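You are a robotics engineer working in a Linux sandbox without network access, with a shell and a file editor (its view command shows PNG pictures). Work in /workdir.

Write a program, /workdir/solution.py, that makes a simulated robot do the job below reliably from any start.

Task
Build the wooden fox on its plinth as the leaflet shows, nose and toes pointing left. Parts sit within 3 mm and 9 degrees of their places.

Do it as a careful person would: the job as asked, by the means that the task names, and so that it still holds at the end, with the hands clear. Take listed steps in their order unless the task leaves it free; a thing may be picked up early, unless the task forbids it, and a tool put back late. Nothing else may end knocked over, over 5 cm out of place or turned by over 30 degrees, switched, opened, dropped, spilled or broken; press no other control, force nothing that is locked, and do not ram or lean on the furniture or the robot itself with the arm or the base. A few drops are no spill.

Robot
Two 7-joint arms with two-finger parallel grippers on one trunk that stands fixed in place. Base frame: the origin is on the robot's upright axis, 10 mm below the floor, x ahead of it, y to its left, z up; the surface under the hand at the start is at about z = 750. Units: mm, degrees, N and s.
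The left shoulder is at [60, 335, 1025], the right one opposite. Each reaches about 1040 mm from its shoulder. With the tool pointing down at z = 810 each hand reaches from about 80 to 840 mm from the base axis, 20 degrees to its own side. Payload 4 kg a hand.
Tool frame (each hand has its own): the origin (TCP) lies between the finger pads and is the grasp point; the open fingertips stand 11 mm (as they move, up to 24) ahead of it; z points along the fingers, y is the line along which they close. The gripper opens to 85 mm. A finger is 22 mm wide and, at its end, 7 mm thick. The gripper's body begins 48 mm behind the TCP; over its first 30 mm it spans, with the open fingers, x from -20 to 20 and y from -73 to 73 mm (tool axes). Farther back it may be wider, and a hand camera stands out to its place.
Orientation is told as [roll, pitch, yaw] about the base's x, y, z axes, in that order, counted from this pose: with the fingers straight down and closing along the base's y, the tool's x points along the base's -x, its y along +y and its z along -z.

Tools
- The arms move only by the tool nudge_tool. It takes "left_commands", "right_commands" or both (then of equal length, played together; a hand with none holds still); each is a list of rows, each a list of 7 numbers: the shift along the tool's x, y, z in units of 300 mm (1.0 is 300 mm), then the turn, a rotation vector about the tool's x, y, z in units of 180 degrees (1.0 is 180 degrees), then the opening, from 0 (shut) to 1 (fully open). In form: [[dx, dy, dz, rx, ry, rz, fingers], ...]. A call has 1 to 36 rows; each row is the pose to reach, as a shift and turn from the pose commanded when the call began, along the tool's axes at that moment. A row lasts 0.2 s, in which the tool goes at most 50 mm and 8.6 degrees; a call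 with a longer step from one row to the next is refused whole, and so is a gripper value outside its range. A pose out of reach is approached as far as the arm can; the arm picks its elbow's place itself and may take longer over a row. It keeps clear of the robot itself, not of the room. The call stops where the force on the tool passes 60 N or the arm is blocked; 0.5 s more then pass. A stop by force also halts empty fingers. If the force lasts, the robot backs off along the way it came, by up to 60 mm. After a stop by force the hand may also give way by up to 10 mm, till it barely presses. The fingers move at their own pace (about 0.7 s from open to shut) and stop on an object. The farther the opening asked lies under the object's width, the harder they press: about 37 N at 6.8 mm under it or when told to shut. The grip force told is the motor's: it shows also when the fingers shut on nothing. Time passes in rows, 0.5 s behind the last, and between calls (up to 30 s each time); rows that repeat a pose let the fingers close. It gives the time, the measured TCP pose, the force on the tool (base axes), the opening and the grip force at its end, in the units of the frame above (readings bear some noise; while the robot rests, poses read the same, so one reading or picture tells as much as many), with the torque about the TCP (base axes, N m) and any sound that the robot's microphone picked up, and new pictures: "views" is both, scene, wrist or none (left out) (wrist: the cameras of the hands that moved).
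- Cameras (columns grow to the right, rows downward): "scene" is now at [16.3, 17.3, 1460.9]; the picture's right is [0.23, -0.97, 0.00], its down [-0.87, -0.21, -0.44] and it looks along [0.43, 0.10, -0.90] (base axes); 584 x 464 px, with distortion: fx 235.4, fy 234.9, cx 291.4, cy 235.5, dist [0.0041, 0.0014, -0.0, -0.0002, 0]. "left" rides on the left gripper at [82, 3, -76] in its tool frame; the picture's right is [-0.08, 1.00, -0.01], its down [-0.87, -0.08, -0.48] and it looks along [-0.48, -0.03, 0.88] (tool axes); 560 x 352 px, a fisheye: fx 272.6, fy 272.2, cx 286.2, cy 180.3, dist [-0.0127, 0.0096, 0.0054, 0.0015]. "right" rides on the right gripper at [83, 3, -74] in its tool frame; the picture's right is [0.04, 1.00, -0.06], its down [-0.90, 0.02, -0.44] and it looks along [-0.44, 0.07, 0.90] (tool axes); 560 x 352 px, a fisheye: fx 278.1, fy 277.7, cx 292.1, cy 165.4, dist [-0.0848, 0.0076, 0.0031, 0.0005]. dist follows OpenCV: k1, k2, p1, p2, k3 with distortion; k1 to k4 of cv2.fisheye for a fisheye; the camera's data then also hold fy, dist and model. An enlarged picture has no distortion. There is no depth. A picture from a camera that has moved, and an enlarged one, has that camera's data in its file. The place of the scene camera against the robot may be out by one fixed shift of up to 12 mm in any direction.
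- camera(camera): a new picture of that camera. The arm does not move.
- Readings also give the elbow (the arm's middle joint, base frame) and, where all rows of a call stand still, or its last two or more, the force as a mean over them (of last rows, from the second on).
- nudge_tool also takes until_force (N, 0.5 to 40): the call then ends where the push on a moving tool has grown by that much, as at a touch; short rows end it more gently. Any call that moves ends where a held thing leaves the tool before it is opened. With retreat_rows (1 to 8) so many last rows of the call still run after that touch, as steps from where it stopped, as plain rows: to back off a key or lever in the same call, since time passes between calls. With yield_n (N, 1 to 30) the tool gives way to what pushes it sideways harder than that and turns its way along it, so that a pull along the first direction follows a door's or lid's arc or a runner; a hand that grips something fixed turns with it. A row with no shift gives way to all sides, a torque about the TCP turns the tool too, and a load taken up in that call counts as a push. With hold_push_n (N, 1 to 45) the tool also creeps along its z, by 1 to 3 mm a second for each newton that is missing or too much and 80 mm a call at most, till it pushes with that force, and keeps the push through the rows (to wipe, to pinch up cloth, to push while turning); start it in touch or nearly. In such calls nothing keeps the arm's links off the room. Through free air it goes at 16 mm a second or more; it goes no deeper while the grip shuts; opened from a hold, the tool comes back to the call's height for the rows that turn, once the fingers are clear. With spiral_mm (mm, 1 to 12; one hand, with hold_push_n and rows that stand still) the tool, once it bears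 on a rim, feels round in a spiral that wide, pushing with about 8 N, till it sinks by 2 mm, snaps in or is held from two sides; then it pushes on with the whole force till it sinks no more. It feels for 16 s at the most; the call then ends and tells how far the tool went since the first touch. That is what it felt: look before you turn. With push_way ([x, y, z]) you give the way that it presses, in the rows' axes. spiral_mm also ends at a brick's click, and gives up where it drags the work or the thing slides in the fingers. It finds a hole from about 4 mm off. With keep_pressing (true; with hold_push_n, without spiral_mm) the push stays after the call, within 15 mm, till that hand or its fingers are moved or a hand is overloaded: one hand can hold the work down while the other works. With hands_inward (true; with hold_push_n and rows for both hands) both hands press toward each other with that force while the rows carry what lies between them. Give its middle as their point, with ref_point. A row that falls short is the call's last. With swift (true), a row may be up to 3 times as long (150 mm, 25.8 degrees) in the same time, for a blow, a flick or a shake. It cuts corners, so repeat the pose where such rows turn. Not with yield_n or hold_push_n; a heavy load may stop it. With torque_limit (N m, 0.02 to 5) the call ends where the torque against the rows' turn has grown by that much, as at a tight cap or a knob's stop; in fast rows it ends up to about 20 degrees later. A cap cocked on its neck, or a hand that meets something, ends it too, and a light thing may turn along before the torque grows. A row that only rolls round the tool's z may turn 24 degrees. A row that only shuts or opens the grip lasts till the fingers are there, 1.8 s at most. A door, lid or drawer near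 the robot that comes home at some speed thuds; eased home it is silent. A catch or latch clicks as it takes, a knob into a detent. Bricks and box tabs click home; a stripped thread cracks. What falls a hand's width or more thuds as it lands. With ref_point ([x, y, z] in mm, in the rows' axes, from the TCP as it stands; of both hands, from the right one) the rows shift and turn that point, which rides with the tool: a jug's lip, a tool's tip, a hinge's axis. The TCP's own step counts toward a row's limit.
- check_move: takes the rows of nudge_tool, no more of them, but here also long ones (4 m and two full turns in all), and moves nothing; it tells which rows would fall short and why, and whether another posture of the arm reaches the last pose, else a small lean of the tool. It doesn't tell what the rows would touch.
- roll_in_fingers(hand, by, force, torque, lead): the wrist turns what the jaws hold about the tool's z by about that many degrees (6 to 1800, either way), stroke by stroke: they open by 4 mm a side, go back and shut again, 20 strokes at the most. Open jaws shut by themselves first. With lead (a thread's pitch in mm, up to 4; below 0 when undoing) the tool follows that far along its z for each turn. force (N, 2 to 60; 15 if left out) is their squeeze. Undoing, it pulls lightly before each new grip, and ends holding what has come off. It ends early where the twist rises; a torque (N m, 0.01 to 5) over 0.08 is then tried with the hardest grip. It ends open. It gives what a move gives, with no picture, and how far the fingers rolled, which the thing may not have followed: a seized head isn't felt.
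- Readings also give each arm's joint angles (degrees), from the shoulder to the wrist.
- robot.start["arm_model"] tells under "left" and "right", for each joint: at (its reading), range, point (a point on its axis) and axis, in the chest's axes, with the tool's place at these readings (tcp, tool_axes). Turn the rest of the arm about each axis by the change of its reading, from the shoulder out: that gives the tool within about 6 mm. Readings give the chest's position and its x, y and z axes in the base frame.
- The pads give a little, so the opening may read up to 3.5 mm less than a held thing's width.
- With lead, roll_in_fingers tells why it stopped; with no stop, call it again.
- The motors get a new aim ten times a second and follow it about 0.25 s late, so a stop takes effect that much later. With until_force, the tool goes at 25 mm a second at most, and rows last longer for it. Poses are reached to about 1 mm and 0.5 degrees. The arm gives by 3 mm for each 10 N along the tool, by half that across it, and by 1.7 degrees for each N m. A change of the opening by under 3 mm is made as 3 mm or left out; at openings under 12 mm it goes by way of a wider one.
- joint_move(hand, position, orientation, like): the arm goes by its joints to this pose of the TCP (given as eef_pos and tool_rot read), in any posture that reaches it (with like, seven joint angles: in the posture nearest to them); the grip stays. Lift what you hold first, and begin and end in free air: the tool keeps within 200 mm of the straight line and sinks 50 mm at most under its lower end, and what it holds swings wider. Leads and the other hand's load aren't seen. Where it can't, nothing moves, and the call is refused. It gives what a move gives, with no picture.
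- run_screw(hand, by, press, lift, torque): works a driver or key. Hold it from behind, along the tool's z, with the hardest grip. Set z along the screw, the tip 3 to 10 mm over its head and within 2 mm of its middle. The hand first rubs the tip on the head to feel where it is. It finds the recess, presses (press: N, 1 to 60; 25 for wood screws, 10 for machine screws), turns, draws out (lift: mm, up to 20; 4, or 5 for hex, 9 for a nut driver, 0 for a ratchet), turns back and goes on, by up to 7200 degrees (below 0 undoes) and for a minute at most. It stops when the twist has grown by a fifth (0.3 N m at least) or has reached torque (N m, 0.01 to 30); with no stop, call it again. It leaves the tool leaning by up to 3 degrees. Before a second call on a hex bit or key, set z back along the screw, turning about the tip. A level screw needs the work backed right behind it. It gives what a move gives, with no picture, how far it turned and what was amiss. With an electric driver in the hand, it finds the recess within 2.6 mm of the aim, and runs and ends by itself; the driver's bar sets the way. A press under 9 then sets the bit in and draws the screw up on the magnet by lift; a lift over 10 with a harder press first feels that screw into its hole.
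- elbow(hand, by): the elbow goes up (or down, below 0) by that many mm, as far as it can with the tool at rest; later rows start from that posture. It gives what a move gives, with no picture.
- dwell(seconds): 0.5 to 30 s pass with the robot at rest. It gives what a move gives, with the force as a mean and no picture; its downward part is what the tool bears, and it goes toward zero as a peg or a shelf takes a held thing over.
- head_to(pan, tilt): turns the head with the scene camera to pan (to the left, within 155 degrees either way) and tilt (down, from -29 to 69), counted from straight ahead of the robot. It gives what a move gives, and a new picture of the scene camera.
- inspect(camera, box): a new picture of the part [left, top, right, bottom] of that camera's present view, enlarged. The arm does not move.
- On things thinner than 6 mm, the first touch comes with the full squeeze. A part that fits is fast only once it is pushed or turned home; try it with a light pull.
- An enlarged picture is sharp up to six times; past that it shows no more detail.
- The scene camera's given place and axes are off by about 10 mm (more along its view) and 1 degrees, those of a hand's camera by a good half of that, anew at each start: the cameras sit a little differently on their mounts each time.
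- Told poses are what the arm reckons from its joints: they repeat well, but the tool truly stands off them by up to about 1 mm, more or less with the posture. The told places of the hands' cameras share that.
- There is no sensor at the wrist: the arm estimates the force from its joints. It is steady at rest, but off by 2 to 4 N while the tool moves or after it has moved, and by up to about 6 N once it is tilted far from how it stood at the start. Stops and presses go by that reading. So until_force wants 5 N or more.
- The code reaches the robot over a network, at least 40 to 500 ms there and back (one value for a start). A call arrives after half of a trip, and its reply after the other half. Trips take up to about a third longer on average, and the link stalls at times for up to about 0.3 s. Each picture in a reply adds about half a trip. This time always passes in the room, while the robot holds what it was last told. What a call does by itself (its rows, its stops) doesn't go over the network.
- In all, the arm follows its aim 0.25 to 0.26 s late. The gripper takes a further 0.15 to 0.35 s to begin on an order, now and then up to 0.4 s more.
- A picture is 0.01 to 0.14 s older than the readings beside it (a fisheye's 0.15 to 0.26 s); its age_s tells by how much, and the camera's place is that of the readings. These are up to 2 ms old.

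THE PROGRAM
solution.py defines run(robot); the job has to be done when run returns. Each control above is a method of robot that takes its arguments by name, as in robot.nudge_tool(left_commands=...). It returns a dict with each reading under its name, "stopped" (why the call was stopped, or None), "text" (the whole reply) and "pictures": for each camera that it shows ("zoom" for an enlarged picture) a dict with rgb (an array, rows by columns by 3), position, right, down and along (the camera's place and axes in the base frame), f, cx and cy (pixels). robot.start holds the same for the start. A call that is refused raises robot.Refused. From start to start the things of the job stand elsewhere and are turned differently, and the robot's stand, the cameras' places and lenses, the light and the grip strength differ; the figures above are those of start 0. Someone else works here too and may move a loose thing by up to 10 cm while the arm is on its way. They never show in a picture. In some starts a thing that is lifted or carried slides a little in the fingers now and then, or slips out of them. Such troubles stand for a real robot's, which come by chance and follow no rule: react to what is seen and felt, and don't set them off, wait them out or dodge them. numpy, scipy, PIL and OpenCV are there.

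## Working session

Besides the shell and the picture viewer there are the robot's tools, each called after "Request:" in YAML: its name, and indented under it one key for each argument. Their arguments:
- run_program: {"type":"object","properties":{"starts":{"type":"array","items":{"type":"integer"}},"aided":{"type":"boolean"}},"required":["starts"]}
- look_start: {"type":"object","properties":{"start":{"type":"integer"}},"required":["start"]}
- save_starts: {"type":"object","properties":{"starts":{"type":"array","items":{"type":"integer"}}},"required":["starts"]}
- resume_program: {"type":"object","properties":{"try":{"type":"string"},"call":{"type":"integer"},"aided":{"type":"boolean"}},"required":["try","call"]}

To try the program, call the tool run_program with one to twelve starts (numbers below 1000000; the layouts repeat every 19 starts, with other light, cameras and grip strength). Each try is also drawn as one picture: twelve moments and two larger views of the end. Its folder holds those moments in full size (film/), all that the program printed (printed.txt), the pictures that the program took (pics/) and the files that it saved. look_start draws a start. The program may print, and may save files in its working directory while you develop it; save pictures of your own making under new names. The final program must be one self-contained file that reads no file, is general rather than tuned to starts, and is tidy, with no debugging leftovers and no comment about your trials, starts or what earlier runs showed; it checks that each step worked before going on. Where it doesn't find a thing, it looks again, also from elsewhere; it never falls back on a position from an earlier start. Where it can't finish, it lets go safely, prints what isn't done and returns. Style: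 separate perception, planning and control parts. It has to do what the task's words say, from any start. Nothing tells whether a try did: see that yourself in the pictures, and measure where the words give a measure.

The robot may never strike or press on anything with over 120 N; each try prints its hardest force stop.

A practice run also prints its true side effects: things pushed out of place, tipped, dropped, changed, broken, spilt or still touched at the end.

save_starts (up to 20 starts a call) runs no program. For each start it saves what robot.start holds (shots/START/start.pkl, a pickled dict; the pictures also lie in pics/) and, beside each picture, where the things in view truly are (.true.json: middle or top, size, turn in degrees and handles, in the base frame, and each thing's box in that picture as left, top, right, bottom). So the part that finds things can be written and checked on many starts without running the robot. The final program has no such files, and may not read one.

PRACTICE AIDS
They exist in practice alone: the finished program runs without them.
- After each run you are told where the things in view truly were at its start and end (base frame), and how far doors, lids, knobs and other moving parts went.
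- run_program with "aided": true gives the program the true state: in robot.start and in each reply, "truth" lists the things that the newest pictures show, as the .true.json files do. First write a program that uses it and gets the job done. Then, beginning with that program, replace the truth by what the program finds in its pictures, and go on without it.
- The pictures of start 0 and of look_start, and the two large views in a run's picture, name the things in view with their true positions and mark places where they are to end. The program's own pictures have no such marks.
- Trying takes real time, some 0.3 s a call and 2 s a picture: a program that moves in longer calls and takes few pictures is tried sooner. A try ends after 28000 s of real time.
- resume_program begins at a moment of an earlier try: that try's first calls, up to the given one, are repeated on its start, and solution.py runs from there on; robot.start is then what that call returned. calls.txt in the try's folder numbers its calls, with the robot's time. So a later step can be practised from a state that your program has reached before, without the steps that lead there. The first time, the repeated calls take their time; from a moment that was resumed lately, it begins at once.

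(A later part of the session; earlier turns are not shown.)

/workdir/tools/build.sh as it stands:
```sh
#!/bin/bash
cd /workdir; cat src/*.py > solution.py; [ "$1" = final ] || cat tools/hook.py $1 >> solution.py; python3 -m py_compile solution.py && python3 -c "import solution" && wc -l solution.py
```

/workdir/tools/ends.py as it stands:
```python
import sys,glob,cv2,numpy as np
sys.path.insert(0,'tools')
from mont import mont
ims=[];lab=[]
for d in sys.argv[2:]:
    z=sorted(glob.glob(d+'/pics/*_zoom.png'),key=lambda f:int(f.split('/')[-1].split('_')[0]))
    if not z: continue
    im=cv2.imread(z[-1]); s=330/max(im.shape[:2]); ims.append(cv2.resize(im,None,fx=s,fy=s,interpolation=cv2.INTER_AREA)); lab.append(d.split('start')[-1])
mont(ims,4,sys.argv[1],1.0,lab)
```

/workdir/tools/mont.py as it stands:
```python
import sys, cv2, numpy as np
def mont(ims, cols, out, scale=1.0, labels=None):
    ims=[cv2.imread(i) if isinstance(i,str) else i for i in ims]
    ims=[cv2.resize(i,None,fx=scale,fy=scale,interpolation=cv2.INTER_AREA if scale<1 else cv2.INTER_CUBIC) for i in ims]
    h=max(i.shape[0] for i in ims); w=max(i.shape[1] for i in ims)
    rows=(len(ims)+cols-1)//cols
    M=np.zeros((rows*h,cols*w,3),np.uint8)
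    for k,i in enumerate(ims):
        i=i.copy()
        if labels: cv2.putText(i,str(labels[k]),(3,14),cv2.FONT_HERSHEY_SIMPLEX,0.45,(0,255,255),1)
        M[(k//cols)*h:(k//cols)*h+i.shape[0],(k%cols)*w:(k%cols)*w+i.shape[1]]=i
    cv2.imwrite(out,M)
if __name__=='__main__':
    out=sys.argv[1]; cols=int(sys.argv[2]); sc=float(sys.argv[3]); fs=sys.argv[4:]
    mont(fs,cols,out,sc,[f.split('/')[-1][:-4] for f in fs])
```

```bash
cd /workdir && cat src/50_job.py
```

```text
# ======================================================================================
# The job
# ======================================================================================

# Roll of the hand, distance and sideways angle of the views by which a hand's camera is trued.
PLINTH_VIEWS = [(130, 290, 0), (45, 250, 30), (45, 250, -30), (-45, 250, -30), (-45, 250, 30), (-130, 190, 0)]

# Roll of the hand and sideways angle of the views that are tried in turn when a look tells too little.
OTHER_VIEWS = [(90, 0), (0, 25), (-90, 0), (135, -25), (45, 0), (-45, 25), (-135, -25)]


def measure_bench(rig, arms, pan):
    """Finds board and plinth, and trues the cameras on the plinth. Returns the scene view and the bench."""
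    def sighted(view, guesses):
        plinth = sight_plinth(view, guesses)
        if plinth:
            seen = inv(view.frame) @ plinth.pose
            sightings.append((view, pose(seen[:3, :3], seen[:3, 3] / plinth.shape.scale)))
            bench.plinth = calibrate(sightings, touches)
        return bool(plinth)

    for arm in arms:
        arm.park()
    picture = rig.call("head_to", pan=pan, tilt=55)["pictures"]["scene"]
    overview = View(picture, Camera("scene", picture))
    bench, sightings, touches = Bench(overview), [], {}
    for arm in arms:
        arm.home = arm.kinematics.aside(bench.plinth.centre)
        arm.park()
    for arm in arms:
        way, found = (1 if arm.roll > 0 else -1), 0
        for roll, distance, aside in PLINTH_VIEWS:
            centre = bench.plinth.centre
            lookout = arm.lookout(centre, distance, arm.kinematics.above(centre, way * roll), 20, aside)
            arm.cruise(arm.kinematics.sweep(arm.tool, bench.drawn_in(lookout), arm.roll))
            view = arm.look(bench.plinth.surroundings(15 if found else 70))
            if not found:
                bench.adopt_colours(view, overview.camera)
            found += sighted(view, [bench.plinth] if found else bench.plinth_guesses(view))
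        if found < 2:
            raise Trouble(f"the {arm.side} camera does not find the plinth")
        touches[arm.camera] = arm.probe(np.r_[bench.plinth.centre[:2], bench.plinth.solids[0].corners[:, 2].max()])
        bench.plinth = calibrate(sightings, touches)
        arm.park()
    view = rig.zoom(overview.camera, overview.frame, bench.plinth.surroundings(50))
    sighted(view, bench.plinth_guesses(view))
    return overview, Bench(overview, bench.plinth)


class Builder:
    def __init__(self, robot):
        self.rig = Rig(robot)
        self.arms = {side: Arm(self.rig, side) for side in ("left", "right")}
        self.steps = leaflet()
        self.other_views = cycle(OTHER_VIEWS)
        self.overview = self.bench = self.world = self.planner = self.taken_from = None
        self.fox_in_doubt = self.fox_reviewed = False

    def set_up(self):
        for pan in (0, 15, -15):
            try:
                self.overview, self.bench = measure_bench(self.rig, self.arms.values(), pan)
            except Trouble as trouble:
                print(trouble)
                continue
            self.world = World(self.bench)
            self.planner = Planner(self.world, {side: arm.kinematics for side, arm in self.arms.items()})
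            return
        raise Trouble("the plinth was not found")

    def nearest_arm(self, point):
        return min(self.arms.values(), key=lambda arm: norm(arm.kinematics.shoulder - point))

    def route(self, arm, goal):
        return self.planner.route(arm.side, arm.aim, arm.roll, goal, max(arm.width, arm.opening), arm.held)

    def park(self, but=None):
        for arm in self.arms.values():
            if arm is not but or (arm.wound_up and not arm.held):
                arm.park(self.route)

    def travel(self, arm, goal):
        self.park(but=arm)
        arm.cruise(self.route(arm, goal))

    def face(self, arm, point, distance, rotation, aside=0):
        """Brings the empty hand's camera to bear on the point."""
        lookout = self.bench.drawn_in(arm.lookout(point, distance, rotation, aside=aside), margin=(5, 60))
        self.travel(arm, self.planner.raised(arm.side, lookout, arm.opening))

    # ---- finding loose parts ----

    def parts_in(self, view):
        world = self.world
        return Finder(view, list(world.shapes.values()), self.bench, world.built.values(), world.loose).parts()

    def survey(self):
        """Looks over the whole table with the scene camera, tile by tile."""
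        self.park()
        covers, found = [solid for arm in self.arms.values() for solid in arm.solids], []
        for middle in self.bench.grid(2, 5):
            points = apply(self.bench.frame, middle + block((-160, 160), (-190, 190), (0,)))
            found += self.parts_in(self.rig.zoom(self.overview.camera, self.overview.frame, points, covers))
        self.world.loose = distinct(self.world.loose + sorted(found, key=lambda thing: -thing.match * thing.seen))

    def look_round(self, arm, point, rotation):
        arm.opening = 85
        self.face(arm, point, 300, rotation)
        self.world.note(self.parts_in(arm.look(disc(point, 125))))

    def seek(self, step):
        """Looks for the step's part with the scene camera, and then from close by with the hands' cameras."""
        self.survey()
        roll, _ = next(self.other_views)
        points = apply(self.bench.frame, self.bench.grid(3, 8))
        for point in sorted(points, key=lambda point: self.bench.beyond_board(point) > 90):
            if not self.world.candidates(step):
                arm = self.nearest_arm(point)
                with suppress(Trouble):
                    self.look_round(arm, point, arm.kinematics.above(point, roll))
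        if not self.world.candidates(step):
            raise Trouble(f"no {step.name} is to be seen")

    def choose(self, step):
        """The next plan for the step, made on a close look by the hand that is to carry it out.
        None if that look finds the part in its place."""
        world, found, arm = self.world, [], None
        for looks in range(9):
            if not world.candidates(step):
                self.seek(step)
            things = sorted(world.candidates(step), key=lambda thing: thing not in found)
            plan = self.planner.next_move(things, step)
            thing, aside = plan.thing if plan else things[-1], 0
            unclear = thing in found and thing.match < GOOD_MATCH and looks < 5
            if plan:
                rotation = pointing_down(thing.pose @ plan.grasp.tool)
                if thing in found and arm.side == plan.side and not unclear:
                    if looks > 1 or gap(pose(rotation), pose(pointing_down(arm.tool)))[1] < 45:
                        return plan
            arm = self.arms[plan.side] if plan else self.nearest_arm(thing.centre)
            arm.opening = plan.opening if plan else 85
            if unclear or looks > 3 or not plan:
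                roll, aside = next(self.other_views)
                rotation = arm.kinematics.above(thing.centre, roll)
            self.face(arm, thing.centre, 180, rotation, aside)
            found = self.parts_in(arm.look(disc(thing.centre, thing.shape.radius + 40)))
            world.forget(thing)
            world.note(found)
            for thing in found:
                if world.in_place(thing, step):
                    return world.build_in(thing, step)
        raise Trouble(f"no way was found to take the {step.name}")

    # ---- checking the fox ----

    def confirm(self, arm, step, thing):
        """Whether the part shows in its place, from where the hand is or else from either side."""
        rotation = pointing_down(arm.tool)
        for aside in (0, 35, -35):
            if aside:
                self.face(arm, thing.centre, 170, rotation, aside)
            seen = locate(arm.look(thing.surroundings(10)), thing.unsure(0.6, 1), self.world.others(thing))
            if seen and self.world.in_place(seen, step):
                self.world.forget(thing)
                self.world.build_in(seen, step)
                return True
        return False

    def review(self):
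        """Looks anew at the plinth and at those built parts on which nothing stands."""
        world, centre = self.world, self.bench.plinth.centre
        arm = self.nearest_arm(centre)
        arm.opening = 85
        rotation = arm.kinematics.above(centre, np.clip(arm.roll, -130, 130))
        self.face(arm, centre, 330, rotation)
        view = arm.look(disc(centre, 190))
        world.follow(view, self.bench.plinth_guesses(view))
        checked = []
        while step := next((top for top in world.tops() if top not in checked), None):
            checked.append(step)
            self.face(arm, world.built[step].centre, 170, rotation)
            if not self.confirm(arm, step, world.built[step]):
                world.doubt(step)
        self.fox_in_doubt, self.fox_reviewed = False, True

    def glance_at_fox(self, arm):
        """Looks past the held part whether the plinth has slid or the newest part has tipped."""
        world, held = self.world, arm.held.moved(arm.tool)
        view = arm.look(np.vstack([thing.surroundings(10) for thing in world.fixed]))
        world.follow(view, [self.bench.plinth], [held])
        for step, thing in list(world.built.items())[-1:]:
            seen = locate(view, thing.unsure(0.8, 1), [held, *world.others(thing)])
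            if seen and seen.seen > 0.6 and seen.match > GOOD_MATCH and seen.tilt > 4 and not self.fox_reviewed:
                raise Trouble(f"the {step.name} has tipped")

    def seat_seen(self, arm, step):
        """Looks past the held part where the tenons for it stand."""
        world, held = self.world, arm.held.moved(arm.tool)
        view = arm.look(disc(world.drawn(step).pose[:3, 3], 50))
        supports = []
        for below, thing in zip_longest(step.supports, world.supports(step)):
            seen = locate(view, thing.unsure(0.8, (0.3, 0.3, 1)), [held, *world.others(thing)], 1.5, 2)
            sound = seen and (below is None or world.in_place(seen, below))
            if not sound and not self.fox_reviewed:
                raise Trouble(f"the {thing.shape.name} under it is not seen in its place")
            supports.append(seen if sound or (seen and seen.match > GOOD_MATCH) else thing)
        world.built.update(zip(step.supports, supports))
        return world.seat(step, supports)

    # ---- handling parts ----

    def pick(self, arm, plan):
        grasp, name = plan.grasp, plan.thing.shape.name
        arm.opening = plan.opening
        nearest = apply(inv(grasp.tool), plan.thing.shape.corners)[:, 2].min()
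        back = shift((nearest - fingertip(plan.opening) - 10) * Z)
        self.travel(arm, plan.thing.pose @ grasp.tool @ back)
        thing = locate(arm.look(plan.thing.surroundings(10)), plan.thing.unsure((0.4, 0.4, 0.6), (0.4, 0.4, 1)),
                       self.world.others(plan.thing))
        if thing is None or gap(thing.pose, plan.thing.pose)[0] > 4:
            self.world.note([thing] if thing else [])
            raise Trouble(f"the {name} is not where it was seen")
        tool = thing.pose @ grasp.tool
        arm.feel(shift(-1.5 * grasp.flush * Z) @ tool, 8)
        if gap(arm.tool, tool)[0] < 3:
            arm.set_fingers(grasp.width - 5 if grasp.flush else 0)
        if not arm.holding or not -5 < arm.width - grasp.width < 2.5:
            arm.set_fingers(plan.opening)
            arm.go([arm.aim @ back])
            raise Trouble(f"the fingers did not get round the {name}")
        self.world.forget(plan.thing)
        arm.held, arm.grasp, self.taken_from = squeezed(thing.moved(inv(arm.tool)), grasp), grasp, thing.pose

    def in_hand(self, arm):
        """Looks how the part lies between the fingers now. Returns it at its pose in the room, or None."""
        expected = squeezed(arm.held, arm.grasp).moved(arm.tool)
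        view = arm.look(expected.surroundings(10))
        if not arm.holding:
            raise Trouble(f"the {expected.shape.name} has slipped out of the fingers")
        seen = locate(view, expected, self.world.others(), (4, 0.5, 4), (0.6, 10, 0.6), arm.tool[:3, :3])
        if seen:
            arm.held = seen.moved(inv(arm.tool)).unsure(*PLAY_IN_HAND)
        return seen

    def let_go(self, arm, spare):
        """Opens the fingers and draws back. Returns the part as it was left."""
        left = arm.held.moved(arm.tool)
        arm.set_fingers(arm.width + spare)
        arm.held = None
        self.world.note([left])
        arm.go([arm.kinematics.eased(arm.tool @ shift(-45 * Z))], rest=2)
        return left

    def lay(self, arm, place):
        """Sets the part down on the bench."""
        self.travel(arm, shift(25 * Z) @ place @ inv(arm.held.pose))
        self.in_hand(arm)
        arm.feel(shift(-1.5 * Z) @ place @ inv(arm.held.pose), 8)
        self.let_go(arm, 14)

    def offer(self, arm, step, by_feel):
        """Brings the part beside its place, takes aim and pushes it onto its tenons. Tells whether
        it went home; by feel, that need not show in the picture too."""
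        tool = self.world.drawn(step).pose @ inv(arm.held.pose)
        beside = shift(25 * Z - (25 + arm.held.corners[:, 0].max()) * unit(tool[:3, 0] * [1, 1, 0])) @ tool
        self.travel(arm, self.planner.raised(arm.side, beside, arm.width, arm.held))
        self.glance_at_fox(arm)
        seat = self.seat_seen(arm, step)
        if not self.in_hand(arm):
            raise Trouble(f"the {step.name} does not lie in the fingers as it should")
        tool = seat @ inv(arm.held.pose)
        if self.planner.clearance(shift(2.5 * Z) @ tool, arm.width + 3, self.world.fixed) < -1:
            raise Trouble(f"the {step.name} has slid too far in the fingers")
        lead_in = self.planner.lead_in(step)
        above = arm.kinematics.eased(shift((arm.tool[2, 3] - tool[2, 3]) * Z + lead_in) @ tool)
        arm.go([above])
        if arm.push_home(tool, lead_in):
            seen = self.in_hand(arm)
            if self.world.in_place(seen, step) if seen else by_feel:
                return True
        arm.go([shift(12 * Z) @ arm.tool, above], step=12)
        return False

    def insert(self, arm, step):
        """Sets the part into the fox, lets go and looks whether it stays there."""
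        self.fox_in_doubt = True
        if not any(self.offer(arm, step, by_feel) for by_feel in (False, True, True)):
            raise Trouble(f"the {step.name} does not go home")
        if not self.confirm(arm, step, self.let_go(arm, 7)):
            raise Trouble(f"the {step.name} is not seen in its place")
        self.fox_in_doubt = self.fox_reviewed = False

    def free_hands(self):
        """Puts back what a hand still holds, and looks for what has slipped out of one."""
        for arm in self.arms.values():
            if arm.held and arm.holding:
                self.lay(arm, self.taken_from)
            elif arm.held:
                arm.held, self.fox_in_doubt = None, True
                arm.set_fingers(arm.width)
                arm.go([arm.kinematics.eased(shift(50 * Z) @ arm.tool)])
                self.look_round(arm, np.r_[arm.tool[:2, 3], self.bench.height], pointing_down(arm.tool))
                self.survey()

    # ---- the steps in their order ----

    @property
    def open_steps(self):
        return [step for step in self.steps if not self.world or step not in self.world.built]

    def carry_out(self, plan, step):
        arm = self.arms[plan.side]
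        try:
            self.pick(arm, plan)
            if plan.place is None:
                self.insert(arm, step)
            else:
                self.lay(arm, plan.place)
        except Trouble:
            self.planner.failed_grasps.append(plan.thing.pose @ plan.grasp.tool)
            raise

    def attempt(self):
        """Makes one move toward the first open step."""
        self.free_hands()
        if self.fox_in_doubt:
            self.review()
        step = self.open_steps[0]
        plan = self.choose(step)
        if plan:
            self.carry_out(plan, step)
        if not self.open_steps:
            self.review()

    def build(self, attempts=12):
        """Works through the steps till all are done or one has failed too often."""
        used = dict.fromkeys(self.steps, 0)
        while self.open_steps and used[self.open_steps[0]] < attempts:
            step = self.open_steps[0]
            used[step] += 1
            try:
                self.attempt()
            except Trouble as trouble:
                print(f"{step.name}: {trouble}")

    def withdraw(self):
        self.free_hands()
        self.park()


def run(robot):
    builder = Builder(robot)
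    try:
        builder.set_up()
        builder.build()
        builder.withdraw()
    except Trouble as trouble:
        print(trouble)
    missing = ", ".join(step.name for step in builder.open_steps)
    print(f"Not done: {missing}." if missing else "The fox is built.")
```

```bash
cd /workdir && cat src/31_planner.py
```

```text
@dataclass(frozen=True)
class Step:
    """A part's place in the plinth's frame at nominal size, and the steps that it stands on."""
    name: str
    position: tuple
    supports: tuple = ()


def leaflet():
    """The steps in the leaflet's order. Of the two body blocks, which share a picture, the haunch
    comes first: alone on its legs the chest is close to tipping backward."""
    def on(supports, name, x, y=0):
        below = supports[0].position[2] + np.max(KIT[supports[0].name].corners, axis=0)[2]
        return Step(name, (x, y, below), tuple(supports))

    paws = [Step("paw", (x, y, np.max(PLINTH.corners, axis=0)[2])) for x in (0, 80) for y in (18, -18)]
    legs = [on([paw], "thigh" if paw.position[0] else "foreleg", *paw.position[:2]) for paw in paws]
    chest, haunch = on(legs[:2], "chest", 0), on(legs[2:], "haunch", 80)
    back = on([chest, haunch], "back", 42)
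    neck = on([chest], "neck", -10)
    head = on([neck], "head", -14)
    ears = [on([head], "ear", -15, y) for y in (13, -13)]
    tail = on([haunch], "tail", 90)
    return [*paws, *legs, haunch, chest, back, neck, head, *ears, tail, on([tail], "tip", 100)]


def distinct(things):
    """The things without those that lie where an earlier one does."""
    def apart(a, b):
        return a.solids[0].distance(b.centre) > 3 and b.solids[0].distance(a.centre) > 3

    kept = []
    for thing in things:
        if all(apart(thing, other) for other in kept):
            kept.append(thing)
    return kept


class World:
    """What is known of the work: the bench, the parts that are built in and the loose ones."""

    def __init__(self, bench):
        self.bench = bench
        self.scale = bench.plinth.shape.scale
        self.shapes = {name: Shape(name, design, self.scale) for name, design in KIT.items()}
        self.built, self.loose = {}, []

    @property
    def fixed(self):
        return [self.bench.plinth, *self.built.values()]

    def others(self, *things):
        return [other for other in self.fixed + self.loose if other not in things]

    def drawn(self, step):
        """The step's part where the leaflet has it."""
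        return Thing(self.shapes[step.name], self.bench.plinth.pose @ shift(np.array(step.position) * self.scale))

    def follow(self, view, guesses, covers=()):
        """Looks whether the plinth has slid, with all that is built on it, and takes that in."""
        before = self.bench.plinth
        seen = sight_fox(view, assembly(before, self.built.values()), guesses, [*covers, *self.loose]) or before
        yaw = untwist(inv(before.pose) @ seen.pose)[5]
        if norm((seen.centre - before.centre)[:2]) > 2.2 or abs(yaw) > 1.2:
            slide = pose(turn(Z, yaw), [*seen.centre[:2], before.centre[2]]) @ shift(-before.centre)
            self.bench.plinth = before.moved(slide)
            self.built = {step: thing.moved(slide) for step, thing in self.built.items()}

    def note(self, found):
        """Takes newly seen loose parts in, in place of those that were thought to lie there."""
        self.loose = distinct(found + self.loose)

    def forget(self, thing):
        self.loose = [other for other in self.loose if other is not thing]

    def tops(self):
        return [step for step in self.built if not any(step in other.supports for other in self.built)]

    def supports(self, step):
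        return [self.built[below] for below in step.supports] or [self.bench.plinth]

    def seat(self, step, supports):
        """Where the step's part comes to sit on its supports as they were seen."""
        def tenon(thing):
            middles = [solid.corners.mean(axis=0) for solid in thing.solids[1:]]
            return min(middles, key=lambda middle: norm(middle - drawn[:3, 3]))

        drawn = self.drawn(step).pose
        ideal = [self.drawn(below) for below in step.supports] or [self.bench.plinth]
        return shift(np.mean([tenon(seen) - tenon(planned) for seen, planned in zip(supports, ideal)], axis=0)) @ drawn

    def in_place(self, thing, step):
        seat = self.seat(step, self.supports(step))
        misses = [gap(thing.pose @ pose(turn(Z, yaw)), seat) for yaw in {0, 180 * thing.shape.reversible}]
        return thing.shape.name == step.name and any(distance < 2.5 and angle < 4.5 for distance, angle in misses)

    def build_in(self, thing, step):
        self.forget(thing)
        self.built[step] = thing

    def doubt(self, step):
        """Counts the step's part as loose, so that it gets looked at and set in again."""
        self.note([self.built.pop(step)])

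    def candidates(self, step):
        """The loose parts that can serve for the step; one that lies on the plinth has to go first."""
        things = [thing for thing in self.loose if thing.shape.name == step.name]
        return [thing for thing in things if self.bench.ground(thing.centre) > self.bench.height + 1] or things


@dataclass
class Grasp:
    """The tool's pose in the part's frame, the part's width there, and how good a hold it is."""
    tool: np.ndarray
    width: float
    merit: float
    flush: bool = False


@dataclass
class Plan:
    """Which arm takes which part how, and the free place for it unless it goes into the fox."""
    side: str
    thing: Thing
    grasp: Grasp
    opening: float
    place: np.ndarray = None


# Where the fingertips hold each upright part (x, z), and how far along x they may give way.
# The back and the tip narrow upward, so they are held flush with their bottom faces.
HOLDS = {"paw": (-1, 11, 5), "foreleg": (0, 15, 5), "thigh": (-1, 15, 7), "chest": (4, 3, 12),
         "haunch": (-4, 3, 12), "back": (0, 0, 10), "neck": (-3, 3, 4), "head": (0, 5, 4),
         "ear": (0, 1.5, 0), "tail": (6, 12, 4), "tip": (1, 0, 3)}


def building_grasps(shape):
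    """Grasps from above with which the part can be set into the fox, the best first."""
    x, z, leeway = np.array(HOLDS[shape.name]) * shape.scale
    lengthwise = shape.name == "ear"
    width = np.ptp(shape.corners[:, 0 if lengthwise else 1])
    grasps = []
    for yaw, aside, lean in product((0, 180), {0, -leeway, leeway}, (0, -10, 10, -20, 20)):
        rotation = turn(Z, yaw + 90 * lengthwise) @ turn(Y, lean) @ FINGERS_DOWN
        tips = pose(rotation, [x + aside, 0, z + 7 * np.sin(np.radians(abs(lean)))])
        grasps.append(Grasp(tips @ shift(-fingertip(width) * Z), width, -abs(lean) / 4 - 2 * bool(aside), z == 0))
    return sorted(grasps, key=lambda grasp: -grasp.merit)


def pinch(thing, tips):
    """The grasp that closing the fingers at this pose of their tips gives, or None if it won't hold."""
    points = apply(inv(tips) @ thing.pose, thing.shape.skin)
    beyond = np.max([abs(points[:, 0]) - 10, points[:, 2] + 1.5, -points[:, 2] - 36], axis=0)
    between, around = points[beyond < 0], points[beyond < 3]
    if len(between) < 30:
        return None
    low, high = between[:, 1].min(), between[:, 1].max()
    one, other = between[between[:, 1] < low + 0.4][:, ::2], between[between[:, 1] > high - 0.4][:, ::2]
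    skew = cdist(one, other).min() / (high - low)
    wedge = (np.ptp(around[:, 1]) - (high - low)) / 3
    if skew > 0.15 or wedge > 0.25 or not 12 < high - low < 78:
        return None
    spread = min(np.ptp(one, axis=0).max(), np.ptp(other, axis=0).max(), 12)
    overhang = norm(apply(inv(tips), thing.centre)[::2] - (one.mean(axis=0) + other.mean(axis=0)) / 2)
    tool = inv(thing.pose) @ tips @ shift([0, (low + high) / 2, -fingertip(high - low)])
    return Grasp(tool, high - low, spread / 3 - 25 * skew - 15 * wedge - overhang / 6)


def level_grasps(thing):
    """Grasps whose fingers close along a level line, however the part lies."""
    axis = thing.pose[:3, 0 if abs(thing.pose[2, 2]) > 0.8 else 2]
    heading = np.degrees(np.arctan2(axis[1], axis[0]))
    bottom = thing.corners[:, 2].min() + 1.5
    for quarter, askew, lean, aside, height in product(
            range(4), (0, -12, 12, 45), (0, -15, 15, -30, 30, 60), (0, -5, 5, -10, 10),
            {bottom, max(bottom, thing.centre[2] - 6)}):
        yaw = turn(Z, heading + 90 * quarter + askew)
        tips = np.r_[thing.centre[:2], height + 10 * np.sin(np.radians(abs(lean)))] + yaw[:, 0] * aside
        grasp = pinch(thing, pose(yaw @ turn(Y, lean) @ FINGERS_DOWN, tips))
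        if grasp:
            grasp.merit -= abs(aside) / 10 + abs(lean) / 60 + bool(askew)
            yield grasp


def moving_grasps(thing, poor=False):
    """Grasps for moving the part, the best first; the poor ones only on request.
    If it leans on something, there are also those that lean with it."""
    grasps = list(level_grasps(thing))
    if angle_between(thing.rest[2], thing.pose[2, :3]) > 3:
        grasps += level_grasps(Thing(thing.shape, pose(thing.rest)))
    grasps.sort(key=lambda grasp: -grasp.merit)
    return [grasp for grasp in grasps if poor or grasp.merit > grasps[0].merit - 6]


def on_ground(shape, rotation):
    """The pose of the shape, so turned, on level ground with its centre over the origin."""
    return pose(rotation, -((shape.corners - shape.centre) @ rotation[2]).min() * Z) @ shift(-shape.centre)


def sole(shape, rest):
    """The corners on which the resting shape stands, from its centre."""
    corners = (shape.corners - shape.centre) @ rest.T
    return corners[corners[:, 2] < corners[:, 2].min() + 0.3]


def steadiness(shape, rest):
    """By what angle the resting shape can lean before it tips."""
    corners = sole(shape, rest)
    return np.degrees(np.arctan(ConvexHull(corners[:, :2]).equations[:, 2].max() / corners[0, 2]))


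def clears_ground(place, grasp):
    """Whether the hand, holding a part at this pose, stays above level ground through the origin."""
    heights = hand_corners(place @ grasp.tool, grasp.width)[:, 2]
    return heights[:PAD_CORNERS].min() > (-0.5 if grasp.flush else 0.8) and heights[PAD_CORNERS:].min() > 3


def excess_lean(rest, grasp, steepest=66):
    """By how much the hand would have to lean more than it can to hold the part in the rest."""
    return max(angle_between(rest @ grasp.tool[:3, 2], -Z) - steepest, 0)


def laid_pose(shape, rest, grasp):
    """The part's pose over the origin in which this grasp can let it settle into the rest, or None."""
    excess, axis = excess_lean(rest, grasp), np.cross(rest @ grasp.tool[:3, 2], -Z)
    tipped = sole(shape, rest) @ turn(axis, min(1.7 * excess, excess + 14)).T @ unit(np.cross(axis, Z))
    if excess > 50 or (excess and not tipped.min() < 0 < tipped.max()):
        return None
    laid = on_ground(shape, turn(axis, excess) @ rest)
    return laid if clears_ground(laid, grasp) else None


@lru_cache(maxsize=None)
def ways_up(shape, top):
    """The grasps with which the shape can be stood up when it rests with this direction on top."""
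    lying = Thing(shape, on_ground(shape, turn_between(np.array(top), Z)))
    return [grasp for grasp in moving_grasps(lying)
            if clears_ground(lying.pose, grasp) and laid_pose(shape, shape.rests[0], grasp) is not None]


# By how much a held part may shift and turn unseen, in the tool's axes.
PLAY_IN_HAND = (0.4, 0.3, 0.5), (0.3, 0.8, 0.3)


def squeezed(thing, grasp):
    """The part, given in the tool's frame, as the closing fingers centre and square it."""
    planned = inv(grasp.tool)
    off = untwist(thing.pose @ grasp.tool) * [1, 0, 1, 0, 1, 0]
    return Thing(thing.shape, twist(off) @ planned).unsure(*PLAY_IN_HAND)


class Planner:
    MARGIN = 12

    def __init__(self, world, arms):
        self.world, self.bench, self.arms = world, world.bench, arms
        self.failed_grasps = []

    def clearance(self, tool, opening, things):
        """The least distance, up to 10, between the things and the hand on its way in to this pose."""
        solids, corners = hand_solids(round(opening)), hand_corners(tool, opening)
        above = corners[:, 2] - self.bench.ground(corners, 1)
        if (above[:PAD_CORNERS].min() < -2.5 or above[PAD_CORNERS:].min() < 2
                or gap(self.bench.drawn_in(tool, opening), tool)[0] > 1):
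            return -10
        near = [thing for thing in things if norm(thing.centre - tool[:3, 3]) < 250 + thing.shape.radius]
        if not near:
            return 10
        points = np.vstack([apply(inv(tool) @ thing.pose, thing.shape.skin[::2]) for thing in near])
        points = np.vstack([points, points + 25 * Z, points + 50 * Z])
        least = 10
        for solid in solids:
            close = ((points > solid.corners.min(axis=0) - 10) & (points < solid.corners.max(axis=0) + 10)).all(axis=1)
            least = solid.distance(points[close]).min(initial=least)
        return least

    def room(self, thing, grasp, others):
        """The free space round the open fingers at a grasp, and the opening that gives most.
        Each time that a like grasp has failed there, the space counts as less."""
        tool, best = thing.pose @ grasp.tool, (-np.inf, 0)
        for spare in (7, 4.5, 2.5):
            opening = min(grasp.width + 2 * spare, 85)
            if best[0] < spare:
                best = max(best, (min(self.clearance(tool, opening, others), spare), opening))
        failures = sum(gap(tool, failed)[0] < 15 and abs(tool[:3, 1] @ failed[:3, 1]) > 0.9
                       for failed in self.failed_grasps)
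        return best[0] - 3.2 * failures, best[1]

    def ways_in(self, step):
        """The arms and grasps with which the step's part can be set into its place."""
        drawn = self.world.drawn(step)
        return [(side, grasp) for grasp in building_grasps(drawn.shape) for side, arm in self.arms.items()
                if arm.reaches(drawn.pose @ grasp.tool) and arm.reaches(shift(14 * Z) @ drawn.pose @ grasp.tool)
                and self.clearance(shift(Z) @ drawn.pose @ grasp.tool, grasp.width + 5, self.world.fixed) > 0]

    def building(self, thing, step, others):
        """The best plan for taking the part straight to its place in the fox, or None."""
        if thing.tilt > 35:
            return None
        options = []
        for side, grasp in self.ways_in(step):
            arm = self.arms[side]
            if arm.reaches(thing.pose @ grasp.tool):
                room, opening = self.room(thing, grasp, others)
                strain = ramp(arm.stretch(self.world.drawn(step).pose @ grasp.tool), arm.span - 100, arm.span) ** 2
                merit = grasp.merit + min(room, 5) - 1.5 * strain - arm.stretch(thing.pose @ grasp.tool) / 500
                if room > 1.5:
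                    options.append((merit, Plan(side, thing, grasp, opening)))
        return max(options, key=lambda option: option[0])[1] if options else None

    def moving(self, thing, rests, takers, last_resort=False):
        """A plan for laying the part, in one of the rests, at a free place within the takers' reach.
        As a last resort it takes a poor hold, or one whose fingers brush a neighbour."""
        others, least_room = self.world.others(thing), -2 if last_resort else 1.5
        grasps = (building_grasps(thing.shape) if thing.tilt < 35 else []) + moving_grasps(thing, last_resort)
        best_spots, all_spots = self._free_spots(thing, takers, 50)[:10], self._free_spots(thing, takers, 20)

        def holds(rest):
            for grasp in sorted(grasps, key=lambda grasp: excess_lean(rest, grasp) // 15):
                tool, laid = thing.pose @ grasp.tool, laid_pose(thing.shape, rest, grasp)
                for side in sorted(self.arms, key=lambda side: side not in takers):
                    if laid is not None and self.arms[side].reaches(tool):
                        room, opening = self.room(thing, grasp, others)
                        if room > least_room and self.clearance(tool, opening, [thing]) > 1:
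                            yield Plan(side, thing, grasp, opening), laid

        for rest in rests:
            options = list(islice(holds(rest), 12))
            for most, spots, margin in ((12, best_spots, 6), (4, all_spots, 6), (4, all_spots, 2.5)):
                for plan, laid in options[:most]:
                    plan.place = self._free_place(plan, rest, laid, spots, margin)
                    if plan.place is not None:
                        return plan
        return None

    def _free_spots(self, thing, takers, spacing):
        """Roomy places on the board, so far apart, the best first."""
        half = self.bench.half - 45
        xs, ys = np.mgrid[-half[0]:half[0]:12, -half[1]:half[1]:12].reshape(2, -1)
        spots = apply(self.bench.frame, np.c_[xs, ys, 0 * xs])
        taken = np.vstack([apply(other.pose, other.shape.edge_points[::5]) for other in self.world.others(thing)])
        room = cdist(spots[:, :2], taken[:, :2]).min(axis=1) - thing.shape.radius
        handy = np.zeros(len(spots), bool)
        for side in takers:
            shoulder = self.arms[side].shoulder
            distance = norm((spots - shoulder)[:, :2], axis=1)
            handy |= (distance > 310) & (distance < 690) & (spots[:, 1] * np.sign(shoulder[1]) > -150)
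        merit = np.minimum(room, 60) - norm(spots - thing.centre, axis=1) / 30 - abs(spots[:, 1]) / 20
        chosen = []
        for k in np.argsort(-merit):
            if handy[k] and room[k] > 8 and all(norm(spots[k] - spot) > spacing for spot in chosen):
                chosen.append(spots[k])
        return chosen

    def _free_place(self, plan, rest, laid, spots, margin):
        """The laid pose at one of the spots that leaves the hand this margin, turned so that it is
        easy to reach and to take up again."""
        def effort(motion):
            twisted, bend, roll = arm.wrist_angles(motion @ tool)
            return twisted / 2 + abs(bend - 70) + abs(roll - first_roll) / 6 + max(abs(roll) - 120, 0)

        def leads_on(motion):
            settled = motion @ on_ground(shape, rest)
            return not onward or any(
                taker.reaches(settled @ grasp.tool) and self.clearance(settled @ grasp.tool, grasp.width, others) > 6
                for grasp in onward for taker in self.arms.values())

        shape, others = plan.thing.shape, self.world.others(plan.thing)
        arm, tool, opening = self.arms[plan.side], laid @ plan.grasp.tool, min(plan.grasp.width + 14, 85)
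        first_roll = arm.wrist_angles(plan.thing.pose @ plan.grasp.tool)[2]
        onward = ways_up(shape, tuple(rest[2])) if rest[2, 2] < 0.9 else []
        for spot in spots:
            motions = [pose(turn(Z, yaw), spot) for yaw in range(0, 360, 20)]
            for motion in sorted((motion for motion in motions if arm.reaches(motion @ tool)), key=effort):
                if self.clearance(motion @ tool, opening, others) > margin and leads_on(motion):
                    return motion @ laid
        return None

    def next_move(self, things, step):
        """What to do first to get one of these parts built in, the first one if possible."""
        plans = (plan for thing in things for plan in [self.building(thing, step, self.world.others(thing))] if plan)
        return next(plans, None) or next(filter(None, (self.preparing(thing, step) for thing in things)), None)

    def preparing(self, thing, step):
        """A plan that stands the part up, brings it within reach or into the open, or clears a neighbour away."""
        def useful_rests():
            yield upright
            yield from (rest for rest in lying if ways_up(thing.shape, tuple(rest[2])))

        upright, *lying = thing.shape.rests if thing.tilt > 35 else thing.shape.rests[:1]
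        lying.sort(key=lambda rest: -rest[2, 2] - min(steadiness(thing.shape, rest), 8))
        takers = {side for side, _ in self.ways_in(step)}
        plan = self.moving(thing, useful_rests(), takers)
        neighbours = sorted((other for other in self.world.loose if 0 < norm(other.centre - thing.centre) < 110),
                            key=lambda other: norm(other.centre - thing.centre) - other.shape.radius)
        for other in neighbours:
            plan = plan or self.moving(other, [other.rest], self.arms)
        return plan or self.moving(thing, [*useful_rests(), *lying], takers, last_resort=True)

    def lead_in(self, step):
        """The level shift that keeps the step's part off the edges of close neighbours as it comes down."""
        drawn = self.world.drawn(step)
        close = [thing for thing in self.world.built.values() if abs(thing.pose[2, 3] - drawn.pose[2, 3]) < 5
                 and drawn.solids[0].distance(apply(thing.pose, thing.shape.skin)).min() < 5]
        return sum((4 * unit((drawn.centre - thing.centre) * [1, 1, 0]) for thing in close), np.zeros(3))

    def headroom(self, tool, opening, load=None):
        """How far the hand and its load, a thing in the tool's frame, are above all that is near them."""
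        circles = np.array([[*thing.centre[:2], thing.shape.radius + 22, thing.corners[:, 2].max()]
                            for thing in self.world.others()])
        least, top_of_unseen = np.inf, self.bench.height + 50 * self.world.scale
        for solid in hand_solids(round(opening)) + ([load] if load else []):
            corners = apply(tool, solid.corners)
            middle = corners[:, :2].mean(axis=0)
            near = norm(circles[:, :2] - middle, axis=1) < circles[:, 2] + norm(corners[:, :2] - middle, axis=1).max()
            least = min(least, corners[:, 2].min() - circles[near, 3].max(initial=top_of_unseen))
        return least

    def raised(self, side, tool, opening, load=None):
        """The pose lifted till the hand and its load are above all that is near them."""
        return self.arms[side].eased(shift(max(self.MARGIN - self.headroom(tool, opening, load), 0) * Z) @ tool)

    def route(self, side, start, roll, goal, opening, load=None):
        """Poses that lead up, across no higher than the things on the bench need, and down to the goal."""
        arm = self.arms[side]
        path = line = [start] + [self.bench.drawn_in(tool, opening) for tool in arm.sweep(start, goal, roll)]
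        for _ in range(2):
            grazing = [tool[2, 3] - self.headroom(tool, opening, load) for tool in path]
            needed = maximum_filter1d(grazing, 3) + self.MARGIN
            needed = np.minimum(np.maximum.accumulate(needed), np.maximum.accumulate(needed[::-1])[::-1])
            path = [arm.eased(shift(max(height - tool[2, 3], 0) * Z) @ tool) for tool, height in zip(line, needed)]
        return [path[0], *path, path[-1], arm.eased(goal)]
```

```bash
cd /workdir && python3 tools/ends.py tmp/ends.png runs/037*; ls runs/037_start960013 runs/037_start960013/pics | head -40; cat tools/hook.py
```

```text
runs/037_start960013:
calls.txt
film
film.png
pics
printed.txt
solution.py

runs/037_start960013/pics:
000_left.json
000_left.png
000_right.json
000_right.png
000_scene.json
000_scene.png
001_left.json
001_left.png
002_right.json
002_right.png
010_scene.json
010_scene.png
015_zoom.json
015_zoom.png
020_zoom.json
020_zoom.png
022_zoom.json
022_zoom.png
027_zoom.json
027_zoom.png
030_zoom.json
030_zoom.png
033_zoom.json
033_zoom.png
044_zoom.json
044_zoom.png
049_zoom.json
049_zoom.png
051_zoom.json
051_zoom.png
055_zoom.json

# ---------------- dev hook ----------------
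import time as _t, pickle as _pk, traceback as _tb, os as _os
np.set_printoptions(precision=2,suppress=True,linewidth=220)
class D: el=dict(left=0,right=0); out=None; rig=None; n=0; views=[]; truth={}; b=None; t0=0
def log(*a):
    print(f"[{D.rig.readings['time'] if D.rig else 0:.0f} {_t.time()-D.t0:.0f} #{D.n}]",' '.join(' '.join(map(str,a)).replace('np.float64','').replace('array','').split(' ')).replace('   ',' ').replace('  ',' '),file=D.out,flush=True)
def _wrap(owner,name,after=None,before=None):
    f=getattr(owner,name) if owner else globals()[name]
    def g(*a,**k):
        if before: before(*a,**k)
        r=f(*a,**k)
        if after: after(r,*a,**k)
        return r
    if owner: setattr(owner,name,g)
    else: globals()[name]=g
def _draw(view,things,tag,others=()):
    im=np.ascontiguousarray((255*(view.rgb[...,::-1].clip(0,255)/255)**0.7).astype(np.uint8))
    for t in things:
        o=Outline(view,t,in_the_way(view.covers+solids_of([x for x in others if x is not t]),t,view.eye))
        for q in o.pixels: cv2.circle(im,(int(q[0]*8),int(q[1]*8)),8,(0,255,0),-1,cv2.LINE_AA,3)
        if len(o.pixels): cv2.putText(im,f'{t.shape.name} {t.match:.2f}',(int(o.pixels[:,0].min()),max(30,int(o.pixels[:,1].min())-4)),0,0.55,(255,0,255),2)
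    cv2.imwrite(f'o{view.n:04d}_{tag}.jpg',im)
def _call(r,self,control,**k):
    D.rig=self; D.n+=1
    for t in r.get('truth') or []: pass
    if r.get('truth') is not None: D.truth=r['truth']
    D.text=r['text']
    if 'right_elbow' in r:
        if control=='elbow': log('   elbow',k['hand'],D.el[k['hand']],'->',r[k['hand']+'_elbow'])
        D.el={s:r[s+'_elbow'] for s in ('left','right')}
    if r.get('stopped') and 'as much as was asked' not in r['stopped']: log('   stopped:',r['stopped'][:200])
    snd=[l for l in r['text'].splitlines() if 'sound' in l.lower() or 'heard' in l.lower()]
    if snd: log('   sound',snd)
_wrap(Rig,'call',_call)
def _zoom(v,self,*a,**k): v.n=D.n
_wrap(Rig,'zoom',_zoom)
def _s(t): return f"{t.shape.name}@{t.pose[:3,3].round(1)} yaw {np.degrees(np.arctan2(t.pose[1,0],t.pose[0,0])):.1f} tilt {t.tilt:.1f} m{t.edges:.2f} p{t.paint:.2f} s{t.seen:.2f}" if t else 'None'
def _th(t): return t and (t.shape.name,t.shape.scale,t.pose,t.covariance,t.edges,t.paint,t.seen)
def _keep(kind,view,**k):
    c=view.camera
    with open('views.pkl','ab') as f: _pk.dump(dict(kind=kind,n=view.n,cam=(c.name,c.correction,c.board_warmth,c.table_warmth,c.board_value),covers=[(s.corners,s.planes) for s in view.covers],told=view.told,focal=view.focal,middle=view.middle,png=cv2.imencode('.png',view.raw)[1],truth=D.truth,**k),f)
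def _vinit(r,self,picture,*a,**k): self.raw=picture['rgb']; self.n=D.n
_wrap(View,'__init__',_vinit)
def _sp(r,view,guess,riders=()): log('plinth',view.camera.name,_s(r)); _draw(view,[r] if r else guess,'plinth'); _keep('plinth',view,guess=[_th(g) for g in guess],riders=[_th(g) for g in riders],result=_th(r))
_wrap(None,'sight_plinth',_sp)
_wrap(None,'calibrate',lambda r,s,t:t and log('cal',_s(r),round(r.shape.scale,4),'res',round(D.res,2),list(t.values()),[untwist(c.correction) for c in {v.camera:0 for v,_ in s}]))
def _loc(r,view,exp,others=(),*a,**k):
    log('  locate',_s(r),'miss',r and untwist(inv(exp.pose)@r.pose)); _draw(view,[r or exp],'loc_'+exp.shape.name+('' if r else '_FAIL'),others)
    _keep('locate',view,guess=_th(exp),result=_th(r),others=[_th(o) for o in others],args=(a,k))
_wrap(None,'locate',_loc)
def _parts(r,self,view):
    log(' parts',view.camera.name,'; '.join(_s(t) for t in r)); _draw(view,r,'find',r+self.world.fixed)
    b=self.bench
    _keep('find',view,result=[_th(t) for t in r],built=[_th(t) for t in self.world.built.values()],hints=[_th(t) for t in self.world.loose],bench={**b.__dict__,'plinth':_th(b.plinth)})
_wrap(Builder,'parts_in',_parts)
_wrap(Builder,'survey',lambda r,self:log('SURVEY',len(self.world.loose),sorted(t.shape.name for t in self.world.loose)))
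_wrap(Builder,'attempt',before=lambda self,*a:(setattr(D,'b',self),log('STEP',self.open_steps[0].name,self.open_steps[0].position[:2])))
_wrap(Builder,'review',before=lambda self:log('REVIEW'))
_wrap(Planner,'next_move',lambda p,*a:log(' plan',p and (p.side,_s(p.thing),untwist(p.grasp.tool@pose(FINGERS_DOWN)).round(),round(p.grasp.width,1),round(p.opening),None if p.place is None else untwist(p.place).round())))
_wrap(Arm,'set_fingers',lambda r,self,o:log('  fingers',round(o,1),self.width,self.reading('gripper_force'),'F',self.reading('ft_force')))
def _fol(r,self,path,**k):
    e=(self.tool-path[-1])[:3,3]; q=np.round(self.reading('joint angles')).astype(int)
    if 'until_force' in k: log('  feel','STOP' if r else '',e,'F',self.reading('ft_force'),'q',q)
    elif k.get('step')==4.5: log('  ROCK',e,self.reading('ft_force'))
    elif k.get('free') and (r or norm(e)>2): log('  FOLLOW',self.side,r and r[:60],e,self.tool[:3,3],q,self.reading('ft_force'),'' if r else D.text[:D.text.find('time')][:300])
_wrap(Arm,'follow',_fol)
_wrap(World,'build_in',lambda r,self,t,step:log(' BUILT',step.name,untwist(inv(self.drawn(step).pose)@t.pose)))
_wrap(World,'follow',lambda r,self,*a:D.pl is not self.bench.plinth and log('  SLIDE',(self.bench.plinth.centre-D.pl.centre).round(1)),before=lambda self,*a:setattr(D,'pl',self.bench.plinth))
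_wrap(None,'least_squares',lambda r,*a,**k:setattr(D,'res',abs(r.fun).mean()))
_wrap(Trouble,'__init__',lambda r,self,*a:log('TROUBLE',*a))
_run=run
def run(robot):
    D.out=open('out.txt','w'); D.t0=_t.time(); D.n=0; D.rig=None
    import builtins; globals()['print']=lambda *a,**k: builtins.print(*a,**k) if 'file' in k or a[0]=='built' else None
    try: _run(robot)
    except Exception: log(_tb.format_exc()); print('built','EXC',_tb.format_exc()[-200:])
    try:
        b=D.b; o=b.overview; c=b.bench.plinth.centre
        cv2.imwrite('endfox.png',b.rig.zoom(o.camera,o.frame,np.vstack([t.surroundings(10) for t in b.world.fixed])).raw[...,::-1])
        cv2.imwrite('leaflet.png',b.rig.zoom(o.camera,o.frame,c+block((230,380),(-260,160),(0,120))).raw[...,::-1])
    except Exception: pass
    log('END'); D.b and _pk.dump(dict(plinth=_th(D.b.bench.plinth),built=[(s.name,s.position,_th(t)) for s,t in D.b.world.built.items()]),open('end.pkl','wb')); print('built',D.b and len(D.b.world.built),'t',D.rig.readings['time'],'wall',round(_t.time()-D.t0))
_wrap(Arm,'push_home',lambda r,self,t,l:log('  PUSH',r,(self.tool-t)[:3,3],self.reading('ft_force'),'lead',l))
```

```bash
cd /workdir && tools/build.sh
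```

```text
2164 solution.py
```

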